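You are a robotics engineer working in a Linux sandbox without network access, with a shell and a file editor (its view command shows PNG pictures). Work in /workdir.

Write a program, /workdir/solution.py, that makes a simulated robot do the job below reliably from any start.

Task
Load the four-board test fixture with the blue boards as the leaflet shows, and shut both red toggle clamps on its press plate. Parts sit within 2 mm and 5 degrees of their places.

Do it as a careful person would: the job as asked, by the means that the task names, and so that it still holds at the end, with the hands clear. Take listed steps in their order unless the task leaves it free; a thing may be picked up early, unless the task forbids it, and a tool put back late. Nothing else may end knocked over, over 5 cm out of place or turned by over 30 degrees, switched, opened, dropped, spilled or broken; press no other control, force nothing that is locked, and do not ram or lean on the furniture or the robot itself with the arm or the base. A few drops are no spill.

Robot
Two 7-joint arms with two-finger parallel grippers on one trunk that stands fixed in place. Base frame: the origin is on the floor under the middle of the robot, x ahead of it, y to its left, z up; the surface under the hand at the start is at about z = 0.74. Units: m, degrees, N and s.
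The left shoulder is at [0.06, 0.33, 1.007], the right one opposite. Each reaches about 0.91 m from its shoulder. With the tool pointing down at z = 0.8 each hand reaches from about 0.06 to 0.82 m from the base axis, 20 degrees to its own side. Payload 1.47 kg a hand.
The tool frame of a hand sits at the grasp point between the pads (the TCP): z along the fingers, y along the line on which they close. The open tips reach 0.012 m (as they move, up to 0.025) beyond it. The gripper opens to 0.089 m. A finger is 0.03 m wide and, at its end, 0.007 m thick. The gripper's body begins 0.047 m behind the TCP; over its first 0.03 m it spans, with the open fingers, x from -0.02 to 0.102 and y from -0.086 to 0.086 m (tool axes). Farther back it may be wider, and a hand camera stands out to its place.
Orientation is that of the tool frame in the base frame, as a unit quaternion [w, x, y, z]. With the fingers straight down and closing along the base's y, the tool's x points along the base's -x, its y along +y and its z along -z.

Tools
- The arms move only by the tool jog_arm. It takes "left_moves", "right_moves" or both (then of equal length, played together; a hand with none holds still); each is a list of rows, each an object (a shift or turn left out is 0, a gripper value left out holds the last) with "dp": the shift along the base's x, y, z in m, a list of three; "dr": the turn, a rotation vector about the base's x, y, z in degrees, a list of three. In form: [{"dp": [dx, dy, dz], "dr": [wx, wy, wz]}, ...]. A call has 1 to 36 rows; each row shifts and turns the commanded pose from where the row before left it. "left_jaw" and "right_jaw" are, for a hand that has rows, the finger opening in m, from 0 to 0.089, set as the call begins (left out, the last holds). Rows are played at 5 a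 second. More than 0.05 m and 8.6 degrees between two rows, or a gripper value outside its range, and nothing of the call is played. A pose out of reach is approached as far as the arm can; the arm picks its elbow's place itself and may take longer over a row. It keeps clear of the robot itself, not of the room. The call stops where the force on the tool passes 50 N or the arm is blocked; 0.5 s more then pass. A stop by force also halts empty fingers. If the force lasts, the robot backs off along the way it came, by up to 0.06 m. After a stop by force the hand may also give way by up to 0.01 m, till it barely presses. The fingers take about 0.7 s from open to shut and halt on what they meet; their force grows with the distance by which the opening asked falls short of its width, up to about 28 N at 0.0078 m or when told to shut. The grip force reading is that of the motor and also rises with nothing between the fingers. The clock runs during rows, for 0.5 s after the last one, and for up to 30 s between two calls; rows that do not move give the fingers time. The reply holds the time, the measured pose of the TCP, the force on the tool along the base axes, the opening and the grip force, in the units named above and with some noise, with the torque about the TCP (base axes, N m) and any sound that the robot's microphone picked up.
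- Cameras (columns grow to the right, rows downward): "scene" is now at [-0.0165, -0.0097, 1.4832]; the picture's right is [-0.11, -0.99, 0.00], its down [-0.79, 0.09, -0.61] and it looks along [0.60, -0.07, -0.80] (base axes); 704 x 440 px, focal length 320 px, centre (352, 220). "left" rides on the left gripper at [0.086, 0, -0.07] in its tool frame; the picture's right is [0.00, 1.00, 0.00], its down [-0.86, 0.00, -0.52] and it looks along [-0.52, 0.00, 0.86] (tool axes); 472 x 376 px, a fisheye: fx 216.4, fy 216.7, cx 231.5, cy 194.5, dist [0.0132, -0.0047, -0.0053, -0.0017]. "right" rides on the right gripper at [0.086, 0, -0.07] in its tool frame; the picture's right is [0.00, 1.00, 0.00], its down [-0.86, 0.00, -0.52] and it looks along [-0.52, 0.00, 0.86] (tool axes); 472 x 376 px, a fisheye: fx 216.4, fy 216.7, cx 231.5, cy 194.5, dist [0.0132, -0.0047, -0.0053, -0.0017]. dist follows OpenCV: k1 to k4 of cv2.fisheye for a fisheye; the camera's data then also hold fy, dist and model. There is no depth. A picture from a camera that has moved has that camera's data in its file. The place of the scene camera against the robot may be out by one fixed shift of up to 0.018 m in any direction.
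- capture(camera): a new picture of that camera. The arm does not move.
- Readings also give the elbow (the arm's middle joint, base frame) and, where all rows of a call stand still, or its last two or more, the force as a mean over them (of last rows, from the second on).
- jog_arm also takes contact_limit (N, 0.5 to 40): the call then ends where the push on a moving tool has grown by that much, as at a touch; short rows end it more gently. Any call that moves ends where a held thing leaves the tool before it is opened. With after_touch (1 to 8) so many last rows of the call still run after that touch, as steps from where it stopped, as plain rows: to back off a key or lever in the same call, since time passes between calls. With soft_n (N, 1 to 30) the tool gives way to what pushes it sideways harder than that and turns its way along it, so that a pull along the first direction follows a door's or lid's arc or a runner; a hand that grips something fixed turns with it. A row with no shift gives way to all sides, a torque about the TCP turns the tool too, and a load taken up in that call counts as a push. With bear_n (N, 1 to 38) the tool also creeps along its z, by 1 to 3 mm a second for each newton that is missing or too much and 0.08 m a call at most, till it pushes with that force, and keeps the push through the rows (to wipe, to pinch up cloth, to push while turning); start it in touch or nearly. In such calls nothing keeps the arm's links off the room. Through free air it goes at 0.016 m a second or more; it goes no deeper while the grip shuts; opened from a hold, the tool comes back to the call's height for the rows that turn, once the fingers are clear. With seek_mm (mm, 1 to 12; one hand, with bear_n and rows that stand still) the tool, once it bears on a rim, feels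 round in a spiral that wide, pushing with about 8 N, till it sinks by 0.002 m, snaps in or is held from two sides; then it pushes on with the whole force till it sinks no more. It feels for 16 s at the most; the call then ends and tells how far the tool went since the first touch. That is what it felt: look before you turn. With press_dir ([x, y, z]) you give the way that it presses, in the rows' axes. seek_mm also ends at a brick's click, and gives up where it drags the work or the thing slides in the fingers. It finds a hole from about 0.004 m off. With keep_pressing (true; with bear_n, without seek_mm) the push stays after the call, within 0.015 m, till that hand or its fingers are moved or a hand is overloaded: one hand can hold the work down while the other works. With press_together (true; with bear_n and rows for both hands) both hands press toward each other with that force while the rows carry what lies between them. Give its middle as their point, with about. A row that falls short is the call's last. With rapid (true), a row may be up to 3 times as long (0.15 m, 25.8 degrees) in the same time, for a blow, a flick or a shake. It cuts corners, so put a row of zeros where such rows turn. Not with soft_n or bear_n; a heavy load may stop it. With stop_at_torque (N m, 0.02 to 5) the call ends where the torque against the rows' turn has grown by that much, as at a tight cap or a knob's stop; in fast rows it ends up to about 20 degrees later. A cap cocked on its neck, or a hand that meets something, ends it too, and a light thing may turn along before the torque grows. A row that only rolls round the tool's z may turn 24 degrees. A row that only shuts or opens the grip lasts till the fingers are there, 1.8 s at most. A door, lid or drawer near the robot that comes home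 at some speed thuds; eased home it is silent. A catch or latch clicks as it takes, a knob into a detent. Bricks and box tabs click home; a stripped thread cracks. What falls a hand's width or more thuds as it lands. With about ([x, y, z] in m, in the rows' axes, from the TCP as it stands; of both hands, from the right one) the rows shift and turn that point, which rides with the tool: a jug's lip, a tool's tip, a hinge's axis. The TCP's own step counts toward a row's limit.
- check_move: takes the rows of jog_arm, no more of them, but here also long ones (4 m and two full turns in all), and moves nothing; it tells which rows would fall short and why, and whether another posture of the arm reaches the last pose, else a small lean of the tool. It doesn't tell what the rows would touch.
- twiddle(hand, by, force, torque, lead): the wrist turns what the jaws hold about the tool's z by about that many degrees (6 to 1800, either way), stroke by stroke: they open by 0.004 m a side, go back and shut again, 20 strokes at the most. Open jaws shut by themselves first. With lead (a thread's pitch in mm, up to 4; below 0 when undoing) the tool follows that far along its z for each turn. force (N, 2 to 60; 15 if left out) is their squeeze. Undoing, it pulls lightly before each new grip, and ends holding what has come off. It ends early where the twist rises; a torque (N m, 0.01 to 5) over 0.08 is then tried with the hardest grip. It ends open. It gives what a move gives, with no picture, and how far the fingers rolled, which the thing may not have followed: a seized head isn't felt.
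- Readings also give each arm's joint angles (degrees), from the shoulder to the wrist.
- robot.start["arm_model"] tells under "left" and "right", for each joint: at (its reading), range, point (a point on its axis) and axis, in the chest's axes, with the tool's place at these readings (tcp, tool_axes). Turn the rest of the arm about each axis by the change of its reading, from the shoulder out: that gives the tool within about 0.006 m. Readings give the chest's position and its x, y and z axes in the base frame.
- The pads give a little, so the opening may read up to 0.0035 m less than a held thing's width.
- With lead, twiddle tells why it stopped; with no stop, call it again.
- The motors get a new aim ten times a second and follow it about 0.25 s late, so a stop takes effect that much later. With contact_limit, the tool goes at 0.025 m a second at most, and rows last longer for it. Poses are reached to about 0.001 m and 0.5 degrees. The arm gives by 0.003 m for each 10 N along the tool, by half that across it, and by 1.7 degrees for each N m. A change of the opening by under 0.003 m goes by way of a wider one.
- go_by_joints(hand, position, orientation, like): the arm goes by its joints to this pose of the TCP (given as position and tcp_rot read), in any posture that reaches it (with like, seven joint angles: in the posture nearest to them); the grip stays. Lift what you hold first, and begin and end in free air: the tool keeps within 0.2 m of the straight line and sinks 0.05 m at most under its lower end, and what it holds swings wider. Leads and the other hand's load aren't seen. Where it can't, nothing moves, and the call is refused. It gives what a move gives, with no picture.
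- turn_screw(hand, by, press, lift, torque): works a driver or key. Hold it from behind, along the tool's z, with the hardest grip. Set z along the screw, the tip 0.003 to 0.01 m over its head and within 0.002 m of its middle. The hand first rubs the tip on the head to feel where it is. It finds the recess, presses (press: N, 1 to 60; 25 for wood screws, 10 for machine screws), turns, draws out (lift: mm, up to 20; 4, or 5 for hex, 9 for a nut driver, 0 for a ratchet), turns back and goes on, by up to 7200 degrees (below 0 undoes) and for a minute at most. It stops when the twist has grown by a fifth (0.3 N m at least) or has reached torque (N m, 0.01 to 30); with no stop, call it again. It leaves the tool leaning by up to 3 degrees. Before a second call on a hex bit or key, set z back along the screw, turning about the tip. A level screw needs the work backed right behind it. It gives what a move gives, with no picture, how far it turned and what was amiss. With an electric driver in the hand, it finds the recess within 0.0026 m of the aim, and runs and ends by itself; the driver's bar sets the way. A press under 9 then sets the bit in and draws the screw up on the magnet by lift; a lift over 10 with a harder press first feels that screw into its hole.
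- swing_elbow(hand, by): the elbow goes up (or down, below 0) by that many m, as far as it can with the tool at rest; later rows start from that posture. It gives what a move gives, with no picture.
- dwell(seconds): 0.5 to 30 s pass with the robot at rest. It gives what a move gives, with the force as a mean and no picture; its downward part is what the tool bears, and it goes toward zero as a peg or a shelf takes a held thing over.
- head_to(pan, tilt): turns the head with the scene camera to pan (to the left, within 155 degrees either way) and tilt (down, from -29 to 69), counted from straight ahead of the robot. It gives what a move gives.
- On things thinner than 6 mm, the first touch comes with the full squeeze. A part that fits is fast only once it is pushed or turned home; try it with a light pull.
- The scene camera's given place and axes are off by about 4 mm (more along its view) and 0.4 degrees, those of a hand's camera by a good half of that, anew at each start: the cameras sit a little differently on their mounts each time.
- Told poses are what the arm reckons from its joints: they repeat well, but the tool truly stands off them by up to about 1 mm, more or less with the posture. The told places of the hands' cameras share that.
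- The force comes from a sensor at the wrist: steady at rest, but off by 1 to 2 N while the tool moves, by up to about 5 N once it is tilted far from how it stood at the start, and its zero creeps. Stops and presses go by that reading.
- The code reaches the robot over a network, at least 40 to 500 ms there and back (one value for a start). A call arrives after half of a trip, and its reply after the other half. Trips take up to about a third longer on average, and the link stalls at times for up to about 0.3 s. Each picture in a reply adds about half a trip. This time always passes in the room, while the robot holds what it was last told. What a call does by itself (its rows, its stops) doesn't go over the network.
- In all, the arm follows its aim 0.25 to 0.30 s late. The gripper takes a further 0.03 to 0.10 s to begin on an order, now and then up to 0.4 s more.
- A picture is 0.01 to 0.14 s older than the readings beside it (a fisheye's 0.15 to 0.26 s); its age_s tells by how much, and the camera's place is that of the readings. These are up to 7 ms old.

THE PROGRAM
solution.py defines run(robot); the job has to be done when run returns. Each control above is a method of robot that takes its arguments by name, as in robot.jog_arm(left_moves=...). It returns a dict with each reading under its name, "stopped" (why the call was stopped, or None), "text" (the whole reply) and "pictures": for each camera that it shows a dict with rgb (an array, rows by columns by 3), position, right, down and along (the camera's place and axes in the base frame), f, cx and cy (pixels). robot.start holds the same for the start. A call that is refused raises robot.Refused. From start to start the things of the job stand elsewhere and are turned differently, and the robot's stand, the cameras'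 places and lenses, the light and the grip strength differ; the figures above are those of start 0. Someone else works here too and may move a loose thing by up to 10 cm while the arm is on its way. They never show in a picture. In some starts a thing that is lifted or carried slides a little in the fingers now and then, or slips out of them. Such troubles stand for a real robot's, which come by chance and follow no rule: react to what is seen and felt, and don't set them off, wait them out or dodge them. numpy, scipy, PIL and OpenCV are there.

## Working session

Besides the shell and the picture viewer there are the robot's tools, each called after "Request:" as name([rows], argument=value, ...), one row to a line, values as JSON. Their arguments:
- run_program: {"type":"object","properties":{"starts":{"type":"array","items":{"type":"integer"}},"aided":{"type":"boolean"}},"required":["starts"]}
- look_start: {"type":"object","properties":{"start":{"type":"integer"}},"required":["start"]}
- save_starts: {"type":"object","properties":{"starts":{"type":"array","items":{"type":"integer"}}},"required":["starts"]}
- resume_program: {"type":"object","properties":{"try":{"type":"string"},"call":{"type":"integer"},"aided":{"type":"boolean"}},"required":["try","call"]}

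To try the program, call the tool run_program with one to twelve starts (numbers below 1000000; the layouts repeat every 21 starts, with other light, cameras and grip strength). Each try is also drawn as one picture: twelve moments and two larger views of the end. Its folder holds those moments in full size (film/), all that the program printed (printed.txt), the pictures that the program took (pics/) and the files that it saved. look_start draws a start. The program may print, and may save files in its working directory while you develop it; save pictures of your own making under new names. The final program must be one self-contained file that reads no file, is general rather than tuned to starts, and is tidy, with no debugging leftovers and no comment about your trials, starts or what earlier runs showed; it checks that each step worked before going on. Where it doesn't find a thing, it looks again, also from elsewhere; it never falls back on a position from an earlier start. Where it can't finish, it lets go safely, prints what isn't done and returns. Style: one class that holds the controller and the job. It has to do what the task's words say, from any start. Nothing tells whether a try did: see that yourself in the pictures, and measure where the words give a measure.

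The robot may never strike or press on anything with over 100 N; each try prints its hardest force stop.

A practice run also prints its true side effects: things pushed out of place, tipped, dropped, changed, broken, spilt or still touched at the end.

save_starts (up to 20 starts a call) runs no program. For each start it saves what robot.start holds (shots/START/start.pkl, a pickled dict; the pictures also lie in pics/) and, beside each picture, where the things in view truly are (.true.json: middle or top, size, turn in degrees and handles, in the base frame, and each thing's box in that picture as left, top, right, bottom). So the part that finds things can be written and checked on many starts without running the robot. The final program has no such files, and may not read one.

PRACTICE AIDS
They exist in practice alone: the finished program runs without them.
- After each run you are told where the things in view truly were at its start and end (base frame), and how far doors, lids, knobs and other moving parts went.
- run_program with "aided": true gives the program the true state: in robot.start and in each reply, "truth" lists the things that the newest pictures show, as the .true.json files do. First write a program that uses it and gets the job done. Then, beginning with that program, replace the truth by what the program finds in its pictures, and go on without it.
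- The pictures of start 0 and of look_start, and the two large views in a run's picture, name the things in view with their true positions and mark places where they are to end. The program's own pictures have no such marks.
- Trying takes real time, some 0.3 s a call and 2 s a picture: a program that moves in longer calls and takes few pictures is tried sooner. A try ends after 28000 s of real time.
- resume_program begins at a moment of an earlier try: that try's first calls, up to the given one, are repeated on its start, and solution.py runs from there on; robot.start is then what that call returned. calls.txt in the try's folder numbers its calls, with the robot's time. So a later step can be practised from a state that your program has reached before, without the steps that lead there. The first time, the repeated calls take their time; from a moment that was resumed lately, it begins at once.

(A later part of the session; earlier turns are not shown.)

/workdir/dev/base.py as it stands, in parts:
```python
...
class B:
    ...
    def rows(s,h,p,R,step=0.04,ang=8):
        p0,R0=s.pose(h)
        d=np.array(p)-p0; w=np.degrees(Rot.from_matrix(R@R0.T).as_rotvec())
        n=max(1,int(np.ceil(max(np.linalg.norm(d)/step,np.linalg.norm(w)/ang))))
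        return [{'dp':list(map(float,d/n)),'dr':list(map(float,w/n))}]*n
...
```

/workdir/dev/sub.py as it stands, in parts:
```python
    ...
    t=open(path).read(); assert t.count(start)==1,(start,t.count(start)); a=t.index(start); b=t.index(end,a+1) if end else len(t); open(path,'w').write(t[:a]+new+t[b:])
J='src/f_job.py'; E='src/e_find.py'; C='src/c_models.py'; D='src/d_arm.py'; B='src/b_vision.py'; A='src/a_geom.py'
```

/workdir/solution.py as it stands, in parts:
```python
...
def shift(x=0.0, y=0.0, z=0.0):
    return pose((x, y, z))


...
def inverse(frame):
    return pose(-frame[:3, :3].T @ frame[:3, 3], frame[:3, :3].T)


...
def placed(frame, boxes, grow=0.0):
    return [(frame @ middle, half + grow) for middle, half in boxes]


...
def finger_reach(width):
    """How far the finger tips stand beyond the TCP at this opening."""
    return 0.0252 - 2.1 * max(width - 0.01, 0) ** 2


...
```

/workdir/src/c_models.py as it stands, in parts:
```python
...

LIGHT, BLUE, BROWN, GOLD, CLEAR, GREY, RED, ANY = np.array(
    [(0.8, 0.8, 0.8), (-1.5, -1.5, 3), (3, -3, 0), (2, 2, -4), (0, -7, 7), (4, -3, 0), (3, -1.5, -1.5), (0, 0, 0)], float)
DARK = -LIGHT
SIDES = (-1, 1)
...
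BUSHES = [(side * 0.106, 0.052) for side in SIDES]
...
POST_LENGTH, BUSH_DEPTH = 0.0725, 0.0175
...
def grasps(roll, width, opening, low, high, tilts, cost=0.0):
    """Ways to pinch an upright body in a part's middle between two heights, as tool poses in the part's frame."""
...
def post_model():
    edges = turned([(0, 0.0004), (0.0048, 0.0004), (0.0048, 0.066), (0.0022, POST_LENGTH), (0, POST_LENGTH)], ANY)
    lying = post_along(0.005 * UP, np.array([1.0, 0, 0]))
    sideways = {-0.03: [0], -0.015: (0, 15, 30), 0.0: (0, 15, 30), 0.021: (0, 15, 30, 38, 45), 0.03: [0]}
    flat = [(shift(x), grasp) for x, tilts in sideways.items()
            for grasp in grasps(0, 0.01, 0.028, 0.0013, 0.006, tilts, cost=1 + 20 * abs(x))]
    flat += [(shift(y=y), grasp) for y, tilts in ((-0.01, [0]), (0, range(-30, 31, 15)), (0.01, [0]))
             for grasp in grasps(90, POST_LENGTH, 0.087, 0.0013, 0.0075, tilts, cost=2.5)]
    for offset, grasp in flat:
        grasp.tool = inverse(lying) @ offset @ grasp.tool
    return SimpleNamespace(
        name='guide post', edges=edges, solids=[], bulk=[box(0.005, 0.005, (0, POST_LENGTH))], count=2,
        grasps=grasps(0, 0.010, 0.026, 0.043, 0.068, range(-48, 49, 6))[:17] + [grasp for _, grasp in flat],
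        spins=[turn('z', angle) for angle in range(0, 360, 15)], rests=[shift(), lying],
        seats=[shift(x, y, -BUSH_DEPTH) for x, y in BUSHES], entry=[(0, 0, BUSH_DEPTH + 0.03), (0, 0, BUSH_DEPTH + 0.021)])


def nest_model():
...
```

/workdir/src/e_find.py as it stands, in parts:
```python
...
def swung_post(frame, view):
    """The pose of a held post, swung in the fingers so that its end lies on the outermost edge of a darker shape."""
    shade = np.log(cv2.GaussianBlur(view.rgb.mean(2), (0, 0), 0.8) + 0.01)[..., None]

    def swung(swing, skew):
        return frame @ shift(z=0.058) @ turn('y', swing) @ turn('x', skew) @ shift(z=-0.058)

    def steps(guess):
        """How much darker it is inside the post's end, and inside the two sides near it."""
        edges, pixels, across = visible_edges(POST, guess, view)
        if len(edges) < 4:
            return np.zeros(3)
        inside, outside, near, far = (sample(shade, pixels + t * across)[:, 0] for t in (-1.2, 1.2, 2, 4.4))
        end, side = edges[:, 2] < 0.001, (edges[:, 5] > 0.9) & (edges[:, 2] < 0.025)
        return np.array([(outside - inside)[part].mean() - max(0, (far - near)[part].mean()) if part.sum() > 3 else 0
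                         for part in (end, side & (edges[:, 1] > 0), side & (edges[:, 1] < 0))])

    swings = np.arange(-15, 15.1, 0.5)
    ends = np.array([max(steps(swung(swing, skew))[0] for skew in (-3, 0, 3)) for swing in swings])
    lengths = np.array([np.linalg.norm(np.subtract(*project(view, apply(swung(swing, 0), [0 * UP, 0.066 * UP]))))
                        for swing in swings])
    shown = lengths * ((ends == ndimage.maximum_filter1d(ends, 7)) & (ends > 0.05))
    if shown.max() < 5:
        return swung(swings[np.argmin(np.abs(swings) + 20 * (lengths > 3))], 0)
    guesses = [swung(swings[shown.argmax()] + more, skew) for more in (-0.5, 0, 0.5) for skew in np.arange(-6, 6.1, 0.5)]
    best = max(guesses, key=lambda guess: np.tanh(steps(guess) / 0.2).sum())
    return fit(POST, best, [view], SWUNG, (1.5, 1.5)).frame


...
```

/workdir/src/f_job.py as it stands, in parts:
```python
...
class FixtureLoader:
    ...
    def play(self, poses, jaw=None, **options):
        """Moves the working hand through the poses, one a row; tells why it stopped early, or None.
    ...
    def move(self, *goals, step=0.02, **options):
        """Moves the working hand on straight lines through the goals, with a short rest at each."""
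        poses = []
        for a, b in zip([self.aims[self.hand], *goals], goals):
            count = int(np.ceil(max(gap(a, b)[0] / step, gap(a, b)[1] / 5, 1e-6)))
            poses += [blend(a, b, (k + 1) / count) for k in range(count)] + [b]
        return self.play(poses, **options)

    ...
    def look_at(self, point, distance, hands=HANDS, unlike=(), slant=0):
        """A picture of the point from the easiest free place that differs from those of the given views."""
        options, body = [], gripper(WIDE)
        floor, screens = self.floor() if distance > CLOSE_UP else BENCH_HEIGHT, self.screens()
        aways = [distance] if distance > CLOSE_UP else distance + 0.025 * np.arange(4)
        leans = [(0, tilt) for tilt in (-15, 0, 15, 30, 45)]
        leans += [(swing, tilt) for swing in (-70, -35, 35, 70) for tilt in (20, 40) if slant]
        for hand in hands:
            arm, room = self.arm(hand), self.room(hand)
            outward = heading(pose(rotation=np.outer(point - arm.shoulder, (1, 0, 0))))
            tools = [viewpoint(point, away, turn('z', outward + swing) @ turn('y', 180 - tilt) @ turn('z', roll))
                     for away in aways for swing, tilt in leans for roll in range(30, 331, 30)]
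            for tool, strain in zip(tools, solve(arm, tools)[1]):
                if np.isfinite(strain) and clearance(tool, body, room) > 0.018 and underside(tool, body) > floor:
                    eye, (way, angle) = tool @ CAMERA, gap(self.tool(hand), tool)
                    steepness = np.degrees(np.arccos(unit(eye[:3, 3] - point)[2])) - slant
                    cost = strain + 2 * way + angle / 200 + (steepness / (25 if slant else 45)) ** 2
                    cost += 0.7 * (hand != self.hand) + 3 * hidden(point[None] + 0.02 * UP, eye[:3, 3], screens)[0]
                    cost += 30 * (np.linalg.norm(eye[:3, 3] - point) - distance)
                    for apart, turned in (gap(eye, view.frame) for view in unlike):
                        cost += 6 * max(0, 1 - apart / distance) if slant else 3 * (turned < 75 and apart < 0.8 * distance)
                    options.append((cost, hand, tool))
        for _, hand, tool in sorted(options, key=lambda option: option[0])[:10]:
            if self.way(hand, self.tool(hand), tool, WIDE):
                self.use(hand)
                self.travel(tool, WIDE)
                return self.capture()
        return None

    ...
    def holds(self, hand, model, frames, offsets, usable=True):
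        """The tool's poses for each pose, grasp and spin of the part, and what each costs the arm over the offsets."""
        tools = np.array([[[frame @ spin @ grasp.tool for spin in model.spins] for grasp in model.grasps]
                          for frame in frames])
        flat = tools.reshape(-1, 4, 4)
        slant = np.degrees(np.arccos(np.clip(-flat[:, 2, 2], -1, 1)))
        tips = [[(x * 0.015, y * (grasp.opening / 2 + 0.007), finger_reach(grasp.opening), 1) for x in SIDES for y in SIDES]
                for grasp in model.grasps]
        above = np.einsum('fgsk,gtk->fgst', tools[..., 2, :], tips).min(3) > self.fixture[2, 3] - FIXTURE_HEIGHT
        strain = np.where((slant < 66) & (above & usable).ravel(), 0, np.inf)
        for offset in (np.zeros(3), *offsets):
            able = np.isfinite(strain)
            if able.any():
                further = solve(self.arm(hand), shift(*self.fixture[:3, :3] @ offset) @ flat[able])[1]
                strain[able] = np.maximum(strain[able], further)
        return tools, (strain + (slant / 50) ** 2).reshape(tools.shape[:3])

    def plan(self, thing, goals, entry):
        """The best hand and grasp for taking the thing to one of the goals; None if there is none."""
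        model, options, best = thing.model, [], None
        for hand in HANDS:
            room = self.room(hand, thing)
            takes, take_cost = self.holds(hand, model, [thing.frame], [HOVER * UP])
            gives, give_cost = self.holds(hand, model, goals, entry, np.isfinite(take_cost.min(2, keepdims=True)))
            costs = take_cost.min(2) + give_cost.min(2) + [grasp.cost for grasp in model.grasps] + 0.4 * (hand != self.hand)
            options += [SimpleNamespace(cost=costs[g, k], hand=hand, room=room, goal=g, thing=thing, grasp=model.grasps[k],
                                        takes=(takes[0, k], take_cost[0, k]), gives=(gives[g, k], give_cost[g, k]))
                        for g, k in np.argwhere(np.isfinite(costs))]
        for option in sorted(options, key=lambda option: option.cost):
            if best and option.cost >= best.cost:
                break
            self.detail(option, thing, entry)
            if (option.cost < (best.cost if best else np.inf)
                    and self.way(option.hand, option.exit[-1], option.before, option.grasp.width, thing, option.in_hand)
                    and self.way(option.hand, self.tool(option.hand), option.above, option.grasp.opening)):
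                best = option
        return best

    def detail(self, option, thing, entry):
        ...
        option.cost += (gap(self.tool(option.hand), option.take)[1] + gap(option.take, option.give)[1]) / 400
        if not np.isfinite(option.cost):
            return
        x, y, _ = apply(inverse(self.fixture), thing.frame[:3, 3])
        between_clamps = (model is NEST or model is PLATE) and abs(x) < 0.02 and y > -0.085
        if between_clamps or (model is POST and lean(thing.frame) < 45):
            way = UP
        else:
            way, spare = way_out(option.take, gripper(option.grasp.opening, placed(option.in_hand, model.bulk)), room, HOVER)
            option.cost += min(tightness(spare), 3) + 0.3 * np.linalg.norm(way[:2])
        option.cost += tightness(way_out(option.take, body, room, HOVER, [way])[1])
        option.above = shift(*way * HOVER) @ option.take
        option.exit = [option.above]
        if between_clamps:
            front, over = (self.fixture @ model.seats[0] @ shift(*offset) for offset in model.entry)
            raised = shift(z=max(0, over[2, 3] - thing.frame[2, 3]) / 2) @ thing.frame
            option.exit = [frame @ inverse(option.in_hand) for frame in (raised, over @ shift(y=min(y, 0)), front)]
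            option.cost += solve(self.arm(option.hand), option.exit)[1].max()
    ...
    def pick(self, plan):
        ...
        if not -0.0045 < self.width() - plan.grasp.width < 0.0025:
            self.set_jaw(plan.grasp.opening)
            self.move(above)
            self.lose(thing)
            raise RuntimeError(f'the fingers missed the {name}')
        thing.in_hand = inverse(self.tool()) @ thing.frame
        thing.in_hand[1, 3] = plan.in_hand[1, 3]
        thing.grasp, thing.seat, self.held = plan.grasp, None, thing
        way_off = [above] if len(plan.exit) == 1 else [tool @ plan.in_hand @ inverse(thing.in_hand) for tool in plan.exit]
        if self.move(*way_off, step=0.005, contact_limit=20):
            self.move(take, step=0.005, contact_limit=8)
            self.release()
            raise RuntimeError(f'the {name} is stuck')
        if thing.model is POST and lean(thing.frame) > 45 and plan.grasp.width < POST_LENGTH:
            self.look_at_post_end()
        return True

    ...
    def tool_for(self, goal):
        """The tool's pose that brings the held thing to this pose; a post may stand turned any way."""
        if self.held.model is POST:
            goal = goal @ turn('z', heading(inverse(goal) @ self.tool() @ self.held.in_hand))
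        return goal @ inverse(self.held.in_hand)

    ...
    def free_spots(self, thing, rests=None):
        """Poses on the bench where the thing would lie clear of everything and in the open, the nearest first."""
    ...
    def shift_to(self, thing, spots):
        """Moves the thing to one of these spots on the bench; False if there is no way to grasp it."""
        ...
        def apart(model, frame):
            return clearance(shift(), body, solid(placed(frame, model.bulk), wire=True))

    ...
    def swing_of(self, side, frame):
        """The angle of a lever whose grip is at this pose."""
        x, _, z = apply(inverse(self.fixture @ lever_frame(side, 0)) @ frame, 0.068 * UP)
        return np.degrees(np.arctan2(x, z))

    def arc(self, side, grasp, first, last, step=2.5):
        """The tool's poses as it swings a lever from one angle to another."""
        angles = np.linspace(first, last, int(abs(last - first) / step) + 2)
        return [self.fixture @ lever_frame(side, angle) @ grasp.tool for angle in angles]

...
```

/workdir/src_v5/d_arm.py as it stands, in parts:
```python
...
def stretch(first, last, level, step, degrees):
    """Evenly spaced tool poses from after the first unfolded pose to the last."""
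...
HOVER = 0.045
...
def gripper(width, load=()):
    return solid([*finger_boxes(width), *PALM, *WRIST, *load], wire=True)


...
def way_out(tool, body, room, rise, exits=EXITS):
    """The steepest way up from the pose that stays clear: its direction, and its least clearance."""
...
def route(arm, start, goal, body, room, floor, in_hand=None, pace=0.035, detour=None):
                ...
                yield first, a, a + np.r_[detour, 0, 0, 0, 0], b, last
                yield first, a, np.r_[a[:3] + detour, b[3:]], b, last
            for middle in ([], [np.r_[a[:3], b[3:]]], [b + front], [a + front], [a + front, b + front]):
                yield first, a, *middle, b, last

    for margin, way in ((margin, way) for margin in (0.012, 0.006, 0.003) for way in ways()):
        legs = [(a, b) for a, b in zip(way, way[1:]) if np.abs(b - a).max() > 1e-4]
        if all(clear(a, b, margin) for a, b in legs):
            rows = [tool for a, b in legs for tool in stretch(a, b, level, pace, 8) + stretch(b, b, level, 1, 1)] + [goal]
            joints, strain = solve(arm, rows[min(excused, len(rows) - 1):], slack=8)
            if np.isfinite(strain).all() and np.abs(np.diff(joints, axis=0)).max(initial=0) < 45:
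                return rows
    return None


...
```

```bash
cd /workdir && sed -n 680,1052p src/f_job.py
```

```text
        thing, view = self.held, self.capture()
        pinch = shift(z=apply(inverse(thing.in_hand), finger_reach(0) * UP)[2])
        guesses = [thing.frame @ pinch @ turn('x', skew) @ inverse(pinch) @ shift(z=slide)
                   for skew in range(-6, 7, 2) for slide in np.linspace(-0.012, 0.012, 17)]
        best = max((settle(POST, [guess @ flip for guess in guesses], [view], 1e-4, PINCHED, (), 4, (3, 2, 2, 1.5))
                    for flip in (shift(), END_FOR_END)), key=lambda found: found.count)
        if best.quality > 0.55:
            thing.frame, thing.in_hand = best.frame, inverse(self.tool()) @ best.frame

    def look_at_post_swing(self, seat):
        """Holds the post over a plain part of the fixture and sees how far it has swung in the fingers."""
        thing = self.held
        self.move(self.tool_for(self.fixture @ shift(0.55 * BUSHES[seat][0], 0.045, 0.012)), step=0.005, contact_limit=6)
        view = self.capture()
        thing.in_hand = inverse(self.tool()) @ swung_post(thing.frame, view)

    def aim(self, seat):
        """The pose of the held thing's seat, measured along with the thing in one picture."""
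        return self.tool_for(self.seats_in(self.held.model, self.look_at_held())[seat]) @ self.held.in_hand

    def tool_for(self, goal):
        """The tool's pose that brings the held thing to this pose; a post may stand turned any way."""
        if self.held.model is POST:
            goal = goal @ turn('z', heading(inverse(goal) @ self.tool() @ self.held.in_hand))
        return goal @ inverse(self.held.in_hand)

    def hovering(self, goal, stage=-1):
        """The tool's pose at a stage of the held thing's way in to the goal."""
        return self.tool_for(goal @ shift(*self.held.model.entry[stage]))

    def lower(self, goal):
        """Lowers the held thing to the goal; whether it went home. A post that lands early tells how far it has slid."""
        thing = self.held
        step, force = (0.0012, 8) if thing.model is POST else (0.003, 6)
        self.move(self.tool_for(goal @ shift(z=-0.0007)), step=step, contact_limit=force)
        self.look_at_held()
        short = thing.frame[2, 3] - goal[2, 3]
        if thing.model is POST:
            if short < 0.005 or self.held_by_bush():
                return True
            thing.in_hand = thing.in_hand @ shift(z=min(0, BUSH_DEPTH - short))
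            return False
        return short < (0.0045 if thing.model is BOARD else 0.0025)

    def held_by_bush(self):
        """Whether the post is held from the side: if it has slid in the fingers, it is home early."""
        down = self.tool()
        raised = shift(z=0.003) @ down
        self.move(raised)
        before = self.force()
        stopped = self.move(raised @ shift(y=0.004), step=0.001, contact_limit=4)
        inside = bool(stopped or (before - self.force()) @ raised[:3, 1] > 2)
        self.move(raised, *[down] * inside, step=0.003)
        return inside

    def centre(self, goal):
        """Slides the held thing, which is home but has some play, to the middle of its seat."""
        before = self.force()
        for _ in range(5):
            miss = (goal - self.tool() @ self.held.in_hand)[:2, 3]
            if np.linalg.norm(miss) < 0.0004 or np.linalg.norm((self.force() - before)[:2]) > 5:
                break
            self.move(shift(*miss) @ self.aims[self.hand], contact_limit=8)

    def place(self, plan, seat):
        """Lines the held thing up over its seat, lowers it home and lets go."""
        thing, model = plan.thing, plan.thing.model
        self.travel(plan.before @ plan.in_hand @ inverse(thing.in_hand))
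        goal = self.aim(seat)
        lined_up = not self.move(self.hovering(goal, 0), self.hovering(goal), step=0.005, contact_limit=8)
        for trial in TRIALS if lined_up else ():
            goal = self.aim(seat)
            self.trim()
            self.move(self.hovering(goal @ trial), step=0.005, contact_limit=8)
            if self.lower(goal @ trial):
                return self.leave_post(seat) if model is POST else self.leave_part(goal)
            self.move(self.hovering(goal @ trial), step=0.01)
            if model is POST:
                self.look_at_post_swing(seat)
                self.move(self.hovering(goal @ trial), step=0.005, contact_limit=8)
        self.move(self.hovering(goal, 0), step=0.01)
        raise RuntimeError(f'the {model.name} does not go home')

    def leave_post(self, seat):
        """Lets go of a post that is home, and checks that it stands in its bush."""
        post = self.held
        self.release()
        post.frame, post.seat = self.fixture @ POST.seats[seat], seat
        if not (self.shows_post(post, self.capture())
                or self.shows_post(post, self.look_at(post_middle(post.frame), 0.2, [self.hand], slant=40))):
            self.lose(post)
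            raise RuntimeError('the guide post was not seen in its bush')

    def leave_part(self, goal):
        """Lets go of a part that is home and checks how it sits; the plate is centred anew if it is seen to be off."""
        thing = self.held
        for more_tries in (thing.model is PLATE, thing.model is PLATE, False):
            if thing.model is not BOARD:
                self.centre(goal)
            grip = self.tool()
            self.release()
            shown = self.check_seat(thing, self.capture())
            if not (more_tries and shown and 0.0009 < np.linalg.norm((thing.frame - goal)[:2, 3]) < 0.004):
                break
            self.move(grip, step=0.005, contact_limit=6)
            self.set_jaw(0)
            thing.in_hand, thing.seat, self.held = inverse(self.tool()) @ thing.frame, None, thing
        if thing.seat is None:
            raise RuntimeError(f'the {thing.model.name} was not seen to sit right')

    def release(self):
        """Opens the fingers a little and lifts them off."""
        thing, self.held = self.held, None
        thing.frame = self.tool() @ thing.in_hand
        self.set_jaw(thing.grasp.opening)
        tool, room = self.tool(), self.room(self.hand, thing)
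        way = way_out(tool, gripper(thing.grasp.opening), room, HOVER, open_exits(self.arm(), tool))[0]
        self.move(shift(*way * HOVER) @ self.aims[self.hand], step=0.015)

    def free_spots(self, thing, rests=None):
        """Poses on the bench where the thing would lie clear of everything and in the open, the nearest first."""
        room = solid(placed(self.fixture, STATION[1:]) + self.clamps() + self.bulks(thing))
        body = solid(placed(shift(), thing.model.bulk, 0.025), wire=True)
        rests = rests or [min(thing.model.rests, key=lambda rest: abs(lean(rest) - lean(thing.frame)))]
        spots = [self.fixture @ shift(x, y, -FIXTURE_HEIGHT) @ turn('z', angle) @ rest for rest in rests
                 for x in np.arange(-0.48, 0.43, 0.06) for y in np.arange(-0.3, 0.01, 0.06) for angle in range(0, 360, 45)]
        spots.sort(key=lambda spot: gap(spot, thing.frame)[0] + gap(spot, thing.frame)[1] / 1500)
        return [spot for spot in spots if all(clearance(shift(z=z) @ spot, body, room) > 0 for z in (0, 0.07))]

    def lay(self, spot):
        """Lays the held thing on this spot of the bench."""
        self.travel(shift(z=0.025) @ spot @ inverse(self.held.in_hand))
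        self.look_at_held()
        self.move(self.tool_for(shift(z=-0.001) @ spot), step=0.003, contact_limit=5)
        self.release()

    def put_down(self):
        """Lays the held thing on the nearest free spot that the hand can reach, else on what is under it."""
        thing, body = self.held, gripper(self.held.grasp.opening)
        thing.frame, room = self.tool() @ thing.in_hand, self.room(self.hand)
        for spot in self.free_spots(thing)[:200]:
            tool = self.tool_for(spot)
            if (np.isfinite(solve(self.arm(), [tool])[1][0]) and clearance(tool, body, room) > 0.002
                    and self.way(self.hand, self.tool(), shift(z=0.025) @ tool, self.width(), thing, thing.in_hand)):
                return self.lay(tool @ thing.in_hand)
        self.move(shift(z=BENCH_HEIGHT - thing.frame[2, 3]) @ self.tool(), step=0.005, contact_limit=5)
        return self.release()

    def shift_to(self, thing, spots):
        """Moves the thing to one of these spots on the bench; False if there is no way to grasp it."""
        for _ in range(3):
            plan = self.plan(thing, spots, [(0, 0, 0.025)]) if spots else None
            if plan is None:
                break
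            if self.pick(plan):
                self.lay(plan.give @ plan.in_hand)
                return True
        return False

    def make_room(self, thing):
        """Lays aside the nearest loose part that may keep the fingers from the thing; False if there is none."""
        body = solid(placed(thing.frame, thing.model.bulk), wire=True)

        def apart(model, frame):
            return clearance(shift(), body, solid(placed(frame, model.bulk), wire=True))

        loose = [other for other in self.things if other is not thing and other.seat is None
                 and any(other.model is model for model in PARTS) and apart(other.model, other.frame) < 0.05]
        return any(self.shift_to(other, [spot for spot in self.free_spots(other) if apart(other.model, spot) > 0.07][:90:4])
                   for other in sorted(loose, key=lambda other: apart(other.model, other.frame)))

    def shift_nearer(self, thing, goals):
        """Lays a thing that no single grasp can bring to its seat on a spot from where one can; False if it cannot."""
        was, spots = thing.frame, []
        for spot in self.free_spots(thing)[:400:3]:
            thing.frame = spot
            onward = self.plan(thing, goals, thing.model.entry)
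            if onward:
                spots.append((onward.cost, spot))
            if len(spots) == 24:
                break
        thing.frame = was
        least = min((cost for cost, _ in spots), default=0)
        return any(self.shift_to(thing, [spot for cost, spot in spots if cost < least + more]) for more in (1.2, np.inf))

    def install(self, model):
        """Brings one more part of this kind to a free seat; one that lies on the fixture goes first."""
        free = [k for k in range(len(model.seats)) if all(thing.seat != k for thing in self.known(model))]
        free = free[:1] if model is POST else free
        goals = [self.fixture @ model.seats[k] for k in free]
        loose = [thing for thing in self.known(model) if thing.seat is None]
        loose = list(filter(self.on_fixture, loose)) or loose
        if not loose:
            raise RuntimeError(f'no {model.name} was found')
        for _ in range(3):
            plans = [plan for plan in (self.plan(thing, goals, model.entry) for thing in loose) if plan]
            if not plans:
                break
            plan = min(plans, key=lambda plan: plan.cost)
            if self.pick(plan):
                self.place(plan, free[plan.goal])
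                return
            loose = [plan.thing]
        self.rearrange(loose[0], goals)

    def rearrange(self, thing, goals):
        """Brings a thing that cannot be taken straight to its seat into a better pose.

        A board that lies upside down is stood on an edge, leaning so that it drops the right way up.
        """
        if thing.model is BOARD and lean(thing.frame) > 45:
            goals = self.free_spots(thing, BOARD.tipped)[:1400:7]
            if self.shift_to(thing, goals):
                self.lose(thing)
                return
        if not self.shift_nearer(thing, goals):
            freed = self.make_room(thing)
            self.lose(thing)
            if not freed:
                raise RuntimeError(f'there is no way to grasp the {thing.model.name}')

    # ---- the clamps

    def lever_angle(self, side, view):
        """How far open the view shows the clamp's lever; None if it does not show."""
        fits = [fit(LEVER, self.fixture @ lever_frame(side, angle), [view], (0.001, 0.001, 0.001, 1, 8, 0.01))
                for angle in range(0, 70, 6)]
        best = max(fits, key=lambda found: found.count)
        return self.swing_of(side, best.frame) if best.count >= 12 else None

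    def swing_of(self, side, frame):
        """The angle of a lever whose grip is at this pose."""
        x, _, z = apply(inverse(self.fixture @ lever_frame(side, 0)) @ frame, 0.068 * UP)
        return np.degrees(np.arctan2(x, z))

    def arc(self, side, grasp, first, last, step=2.5):
        """The tool's poses as it swings a lever from one angle to another."""
        angles = np.linspace(first, last, int(abs(last - first) / step) + 2)
        return [self.fixture @ lever_frame(side, angle) @ grasp.tool for angle in angles]

    def plan_lever(self, side):
        options = []
        for hand in HANDS:
            room = self.room(hand, lever=side)
            for grasp in LEVER.grasps:
                ends = self.arc(side, grasp, self.levers[side], -4, 90)
                strain = solve(self.arm(hand), ends + [tool @ shift(z=-HOVER) for tool in ends])[1].max()
                cost = strain + tightness(clearance(ends[0], gripper(grasp.opening), room))
                options.append((cost + sum((180 - lean(tool)) ** 2 for tool in ends) / 4000, hand, grasp, ends[0]))
        for cost, hand, grasp, take in sorted(options, key=lambda option: option[0]):
            if np.isfinite(cost) and self.way(hand, self.tool(hand), take @ shift(z=-HOVER), grasp.opening):
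                return hand, grasp
        raise RuntimeError('a clamp is out of reach')

    def shut(self, side):
        """Takes the clamp's lever between the fingers and swings it upright, till it clicks and is at its stop."""
        hand, grasp = self.plan_lever(side)
        self.use(hand)
        take, *swing = self.arc(side, grasp, self.levers[side], min(self.levers[side], 8))
        self.travel(take @ shift(z=-HOVER), grasp.opening)
        self.heard, reached = '', None
        if not self.move(take, step=0.005, contact_limit=6):
            self.set_jaw(0)
            if abs(self.width() - grasp.width) < 0.004 and not self.play(swing, contact_limit=30):
                for force in (12, 25):
                    self.play(self.arc(side, grasp, self.swing_of(side, self.aims[hand] @ inverse(grasp.tool)), -12, 1.5),
                              contact_limit=force)
                    reached = self.swing_of(side, self.tool() @ inverse(grasp.tool))
                    if 'click' in self.heard:
                        break
                self.move(self.arc(side, grasp, reached + 1, reached + 1)[0])
            self.set_jaw(grasp.opening)
        self.move(self.aims[hand] @ shift(z=-HOVER), step=0.015)
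        seen = self.lever_angle(side, self.capture())
        if reached is None or not ('click' in self.heard or reached < -3):
            self.levers[side] = max(1, next(angle for angle in (reached, seen, self.levers[side]) if angle is not None))
            raise RuntimeError('a clamp did not shut')
        self.levers[side] = 0

    # ---- the job

    def survey(self):
        """Parks both hands, finds the fixture, and learns how each hand's camera sits."""
        self.use(None)
        if self.fixture is None:
            for hand in HANDS:
                self.reset_posture(hand)
            self.find_fixture()
            self.find_leaflet([self.head_view])
        for hand, models in (('left', [NEST]), ('right', [HOLDER, PLATE, BOARD])):
            if hand not in self.fixture_by:
                self.overviews[hand] = self.calibrate(hand)
                self.find_leaflet(self.overviews[hand])
                for view in self.overviews[hand]:
                    self.spot(view)
                for model in models:
                    self.search(model)

    def survey_posts(self):
        """Measures the posts in their holder from three sides; the pictures later show where one has fallen."""
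        holder = self.known(HOLDER)[0]
        views = self.look_round(blend(holder.frame, self.fixture @ POST.seats[1], 0.35)[:3, 3], 0.24, 35, ['right'])
        found = views and settle(HOLDER, [holder.frame], views, 0.012, STANDING, self.clamps())
        if not found or found.quality < 0.5:
            self.things = [thing for thing in self.things if thing.model not in (HOLDER, POST)]
            raise RuntimeError('the post holder does not show clearly')
        holder.frame = found.frame
        for post, socket in zip(self.known(POST), SOCKETS):
            post.frame = fit(POST, holder.frame @ socket, views, UPRIGHT, blockers=self.screens(post)).frame
        self.references = views + self.overviews['right']
        self.surveyed = [(thing.model, thing.frame) for thing in self.things]

    def unfinished(self):
        """The kinds of parts that are not all in their seats, in the leaflet's order."""
        return [model for model in PARTS if sum(thing.seat is not None for thing in self.known(model)) < model.count]

    def step(self):
        """Does the next thing that is to be done; False if nothing is left."""
        model = next(iter(self.unfinished()), None)
        missing = next(filter(self.missing, PARTS), None)
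        if self.held:
            self.put_down()
        elif len(self.fixture_by) < len(HANDS):
            self.survey()
        elif self.known(HOLDER) and not self.references:
            self.survey_posts()
        elif missing:
            if missing is POST and self.known(HOLDER):
                self.search_post()
            else:
                self.search(HOLDER if missing is POST else missing)
            if self.missing(missing):
                raise RuntimeError(f'a {missing.name} was not found')
        elif not self.inspected:
            self.inspect()
        elif model:
            self.install(model)
            self.inspected = model is not BOARD or self.unfinished()[0] is BOARD
        elif any(self.levers.values()):
            self.shut(max(SIDES, key=lambda side: (self.levers[side] > 0, HANDS[side > 0] == self.hand)))
        else:
            self.use(None)
            return False
        return True

    def run(self):
        troubles = 0
        for _ in range(MOST_STEPS):
            try:
                if not self.step():
                    return print('The fixture is loaded and both clamps are shut.')
            except RuntimeError as trouble:
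                print(f'Trouble: {trouble}.')
                self.inspected = self.fixture is None or not self.unfinished()
                troubles += 1
                if troubles == MOST_TROUBLES or len(self.searched) > MOST_SEARCH_VIEWS:
                    break
        return self.give_up()

    def give_up(self):
        try:
            if self.held:
                self.put_down()
            self.use(None)
        except RuntimeError as trouble:
            print(f'Trouble: {trouble}.')
        left = [f'{model.name} not in place' for model in self.unfinished()]
        left += [f'{HANDS[side > 0]} clamp not shut' for side, angle in self.levers.items() if angle]
        print('Not done:', '; '.join(left or ['hands not parked']))


def run(robot):
    FixtureLoader(robot).run()
```

```bash
cd /workdir && cp -r src src_v6 && cat dev/sub.py && python - <<'EOF'
import re
def sub(path, old, new):
    s = open(path).read()
    assert s.count(old) == 1, (path, old, s.count(old))
    open(path, 'w').write(s.replace(old, new))
C,D,E,J = 'src/c_models.py','src/d_arm.py','src/e_find.py','src/f_job.py'
sub(C, """LIGHT, BLUE, BROWN, GOLD, CLEAR, GREY, RED, ANY = np.array(
    [(0.8, 0.8, 0.8), (-1.5, -1.5, 3), (3, -3, 0), (2, 2, -4), (0, -7, 7), (4, -3, 0), (3, -1.5, -1.5), (0, 0, 0)], float)
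""", """LIGHT, BLUE, BROWN, GOLD = np.array([(0.8, 0.8, 0.8), (-1.5, -1.5, 3), (3, -3, 0), (2, 2, -4)], float)
CLEAR, GREY, RED, ANY = np.array([(0, -7, 7), (4, -3, 0), (3, -1.5, -1.5), (0, 0, 0)], float)
""")
sub(C, """        seats=[shift(x, y, -BUSH_DEPTH) for x, y in BUSHES], entry=[(0, 0, BUSH_DEPTH + 0.03), (0, 0, BUSH_DEPTH + 0.021)])
""", """        seats=[shift(x, y, -BUSH_DEPTH) for x, y in BUSHES],
        entry=[(0, 0, BUSH_DEPTH + 0.03), (0, 0, BUSH_DEPTH + 0.021)])
""")
sub(D, """            rows = [tool for a, b in legs for tool in stretch(a, b, level, pace, 8) + stretch(b, b, level, 1, 1)] + [goal]
""", """            rows = [tool for a, b in legs for tool in stretch(a, b, level, pace, 8) + stretch(b, b, level, 1, 1)]
            rows.append(goal)
""")
sub(E, """    guesses = [swung(swings[shown.argmax()] + more, skew) for more in (-0.5, 0, 0.5) for skew in np.arange(-6, 6.1, 0.5)]
""", """    swing = swings[shown.argmax()]
    guesses = [swung(swing + more, skew) for more in (-0.5, 0, 0.5) for skew in np.arange(-6, 6.1, 0.5)]
""")
sub(J, """                        cost += 6 * max(0, 1 - apart / distance) if slant else 3 * (turned < 75 and apart < 0.8 * distance)
""", """                        part = apart / distance
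                        cost += 6 * max(0, 1 - part) if slant else 3 * (turned < 75 and part < 0.8)
""")
sub(J, """        tips = [[(x * 0.015, y * (grasp.opening / 2 + 0.007), finger_reach(grasp.opening), 1) for x in SIDES for y in SIDES]
                for grasp in model.grasps]
""", """        tips = [[(x * 0.015, y * (grasp.opening / 2 + 0.007), finger_reach(grasp.opening), 1)
                 for x in SIDES for y in SIDES] for grasp in model.grasps]
""")
sub(J, """            costs = take_cost.min(2) + give_cost.min(2) + [grasp.cost for grasp in model.grasps] + 0.4 * (hand != self.hand)
            options += [SimpleNamespace(cost=costs[g, k], hand=hand, room=room, goal=g, thing=thing, grasp=model.grasps[k],
                                        takes=(takes[0, k], take_cost[0, k]), gives=(gives[g, k], give_cost[g, k]))
                        for g, k in np.argwhere(np.isfinite(costs))]
""", """            costs = take_cost.min(2) + give_cost.min(2) + [grasp.cost for grasp in model.grasps]
            costs += 0.4 * (hand != self.hand)
            for g, k in np.argwhere(np.isfinite(costs)):
                options.append(SimpleNamespace(
                    cost=costs[g, k], hand=hand, room=room, goal=g, thing=thing, grasp=model.grasps[k],
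                    takes=(takes[0, k], take_cost[0, k]), gives=(gives[g, k], give_cost[g, k])))
""")
sub(J, """            way, spare = way_out(option.take, gripper(option.grasp.opening, placed(option.in_hand, model.bulk)), room, HOVER)
""", """            loaded = gripper(option.grasp.opening, placed(option.in_hand, model.bulk))
            way, spare = way_out(option.take, loaded, room, HOVER)
""")
sub(J, """        way_off = [above] if len(plan.exit) == 1 else [tool @ plan.in_hand @ inverse(thing.in_hand) for tool in plan.exit]
""", """        amend = plan.in_hand @ inverse(thing.in_hand)
        way_off = [above] if len(plan.exit) == 1 else [tool @ amend for tool in plan.exit]
""")
sub(J, """        thing = self.held
        self.move(self.tool_for(self.fixture @ shift(0.55 * BUSHES[seat][0], 0.045, 0.012)), step=0.005, contact_limit=6)
""", """        thing, plain = self.held, self.fixture @ shift(0.55 * BUSHES[seat][0], 0.045, 0.012)
        self.move(self.tool_for(plain), step=0.005, contact_limit=6)
""")
sub(J, '''"""Lowers the held thing to the goal; whether it went home. A post that lands early tells how far it has slid."""''',
       '''"""Lowers the held thing to the goal; whether it went home. A post that lands early has slid by that much."""''')
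sub(J, """                 for x in np.arange(-0.48, 0.43, 0.06) for y in np.arange(-0.3, 0.01, 0.06) for angle in range(0, 360, 45)]
""", """                 for x in np.arange(-0.48, 0.43, 0.06) for y in np.arange(-0.3, 0.01, 0.06)
                 for angle in range(0, 360, 45)]
""")
sub(J, """        return any(self.shift_to(other, [spot for spot in self.free_spots(other) if apart(other.model, spot) > 0.07][:90:4])
                   for other in sorted(loose, key=lambda other: apart(other.model, other.frame)))
""", """        for other in sorted(loose, key=lambda other: apart(other.model, other.frame)):
            spots = [spot for spot in self.free_spots(other) if apart(other.model, spot) > 0.07]
            if self.shift_to(other, spots[:90:4]):
                return True
        return False
""")
sub(J, """        return any(self.shift_to(thing, [spot for cost, spot in spots if cost < least + more]) for more in (1.2, np.inf))
""", """        return any(self.shift_to(thing, [spot for cost, spot in spots if cost < most])
                   for most in (least + 1.2, np.inf))
""")
sub(J, """                    self.play(self.arc(side, grasp, self.swing_of(side, self.aims[hand] @ inverse(grasp.tool)), -12, 1.5),
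                              contact_limit=force)
""", """                    angle = self.swing_of(side, self.aims[hand] @ inverse(grasp.tool))
                    self.play(self.arc(side, grasp, angle, -12, 1.5), contact_limit=force)
""")
EOF
awk 'length>120{print FILENAME":"FNR":"$0}' src/*.py; dev/build.sh final; python -m pyflakes solution.py 2>/dev/null; python -c "import solution" && echo ok; cat dev/debug.py
```

```text
def sub(path,old,new):
    t=open(path).read(); assert t.count(old)==1,(path,old,t.count(old)); open(path,'w').write(t.replace(old,new))
def between(path,start,end,new):
    t=open(path).read(); assert t.count(start)==1,(start,t.count(start)); a=t.index(start); b=t.index(end,a+1) if end else len(t); open(path,'w').write(t[:a]+new+t[b:])
J='src/f_job.py'; E='src/e_find.py'; C='src/c_models.py'; D='src/d_arm.py'; B='src/b_vision.py'; A='src/a_geom.py'
1975 solution.py
ok


# ================================================================== development hooks
import pickle as _pk, time as _tm, traceback as _tb
np.set_printoptions(precision=4, suppress=True, linewidth=200)
_fit, _settle = fit, settle
_L = SimpleNamespace(n=0, calls=0, quiet=0, fits=[], file=open('log.txt', 'w'))
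_print = print


def log(*a):
    _print(*a, file=_L.file, flush=True)


def print(*a):
    log(*a)
    _print(f'#{_L.calls}', *a)



def _show(f):
    return f'{np.round(f[:3, 3] * 1e3, 1)} yaw {heading(f):.2f} lean {lean(f):.2f}'


def _note(model, found, views, blockers, before):
    ns = [getattr(v, 'n', -1) for v in views]
    d = inverse(before) @ found.frame
    log(f'      fit {model.name} v{ns} q{found.quality:.2f} n{found.count} {_show(found.frame)} moved {np.round(d[:3, 3] * 1e3, 1)} {np.round(rotation_between(np.eye(4), d), 1)}')
    _L.fits.append((model.name, ns, found.frame, found.quality, list(blockers)))


def fit(model, frame, views, freedom, reaches=(4, 3, 2, 1.5), blockers=(), mount_freedom=None):
    found = _fit(model, frame, views, freedom, reaches, blockers, mount_freedom)
    if not _L.quiet and model is not LEVER:
        _note(model, found, views, blockers, frame)
        if mount_freedom:
            log('      mount', np.round(found.mount[:3, 3] * 1e3, 2), np.round(rotation_between(np.eye(4), found.mount), 2))
    return found


def settle(model, guesses, views, radius, freedom, blockers=(), *a, **k):
    _L.quiet += 1
    found = _settle(model, guesses, views, radius, freedom, blockers, *a, **k)
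    _L.quiet -= 1
    _note(model, found, views, blockers, min(guesses, key=lambda g: gap(g, found.frame)[1]))
    return found


class Debug(FixtureLoader):
    def call(self, control, **a):
        if _tm.process_time() > 650:
            raise SystemError('cpu guard')
        reply = super().call(control, **a)
        _L.calls += 1
        if control != 'capture':
            h = self.hand or a.get('hand', 'left')
            rows = a.get(h + '_moves', [])
            opts = {k: v for k, v in a.items() if 'moves' not in k and k not in ('position', 'orientation', 'like')}
            log(f"  #{_L.calls} t{reply['time']:.1f} {control[:3]} {h[0]} r{len(rows)} {opts} -> {np.round(np.array(reply[h + '_position']) * 1e3, 1)} w{reply[h + '_grip_width'] * 1e3:.1f} F{reply[h + '_contact_force']} j{np.round(reply[h + '_joint angles']).astype(int)}"
                  + (f" STOP {reply['stopped']}" if reply['stopped'] else '')
                  + ''.join(f' {k}={v}' for k, v in reply.items() if k not in self.robot.start and k not in ('stopped', 'truth') and not any(w in k for w in ('torque', 'mean force', 'allow'))))
        return reply

    def play(self, poses, jaw=None, **k):
        r = super().play(poses, jaw, **k)
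        if not r:
            log(f'      off {np.round((self.tool()[:3, 3] - poses[-1][:3, 3]) * 1e3, 1)} {np.round(rotation_between(poses[-1], self.tool()), 1)}')
        return r

    def view_of(self, camera, picture):
        view = super().view_of(camera, picture)
        _L.n += 1
        view.n = _L.n
        log(f'  #{_L.calls} picture v{view.n} {camera}')
        _pk.dump(dict(picture=picture, camera=camera, mount=self.mounts[camera], blockers=view.blockers, tool=self.tool(camera) if camera != 'scene' else None,
                      truth=self.readings.get('truth'), held=self.held and (self.held.model.name, self.held.in_hand), fixture=self.fixture, things=[(t.model.name, t.frame, t.seat) for t in self.things]), open(f'v{view.n:03d}.pkl', 'wb'))
        return view

    def plan(self, thing, goals, entry):
        t = _tm.process_time()
        p = super().plan(thing, goals, entry)
        log(f'    plan {thing.model.name} at {_show(thing.frame)}:', p and f'{p.hand} cost {p.cost:.2f} lean {180 - lean(p.take):.0f}/{180 - lean(p.give):.0f} w {p.grasp.width} goal {p.goal}', f'{_tm.process_time() - t:.1f}s')
        return p


def _name(x):
    x = getattr(x, 'thing', x); x = getattr(x, 'model', x)
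    return getattr(x, 'name', x if isinstance(x, (str, int)) else '')


def _traced(name):
    def method(self, *a, **k):
        log(f'== {name}', *[_name(x) for x in a[:1]], f'(call {_L.calls})')
        return getattr(FixtureLoader, name)(self, *a, **k)
    setattr(Debug, name, method)


for _n in ('calibrate', 'search', 'pick', 'place', 'release', 'shut', 'install', 'put_down', 'lay', 'shift_nearer', 'shift_to', 'inspect', 'held_by_bush', 'search_post', 'examine_post', 'look_at_post_end', 'make_room', 'look_again'):
    if hasattr(FixtureLoader, _n):
        _traced(_n)


def run(robot):
    try:
        Debug(robot).run()
    except Exception:
        print(_tb.format_exc())
    _pk.dump(_L.fits, open('fits.pkl', 'wb'))
    print('cpu', _tm.process_time())
```

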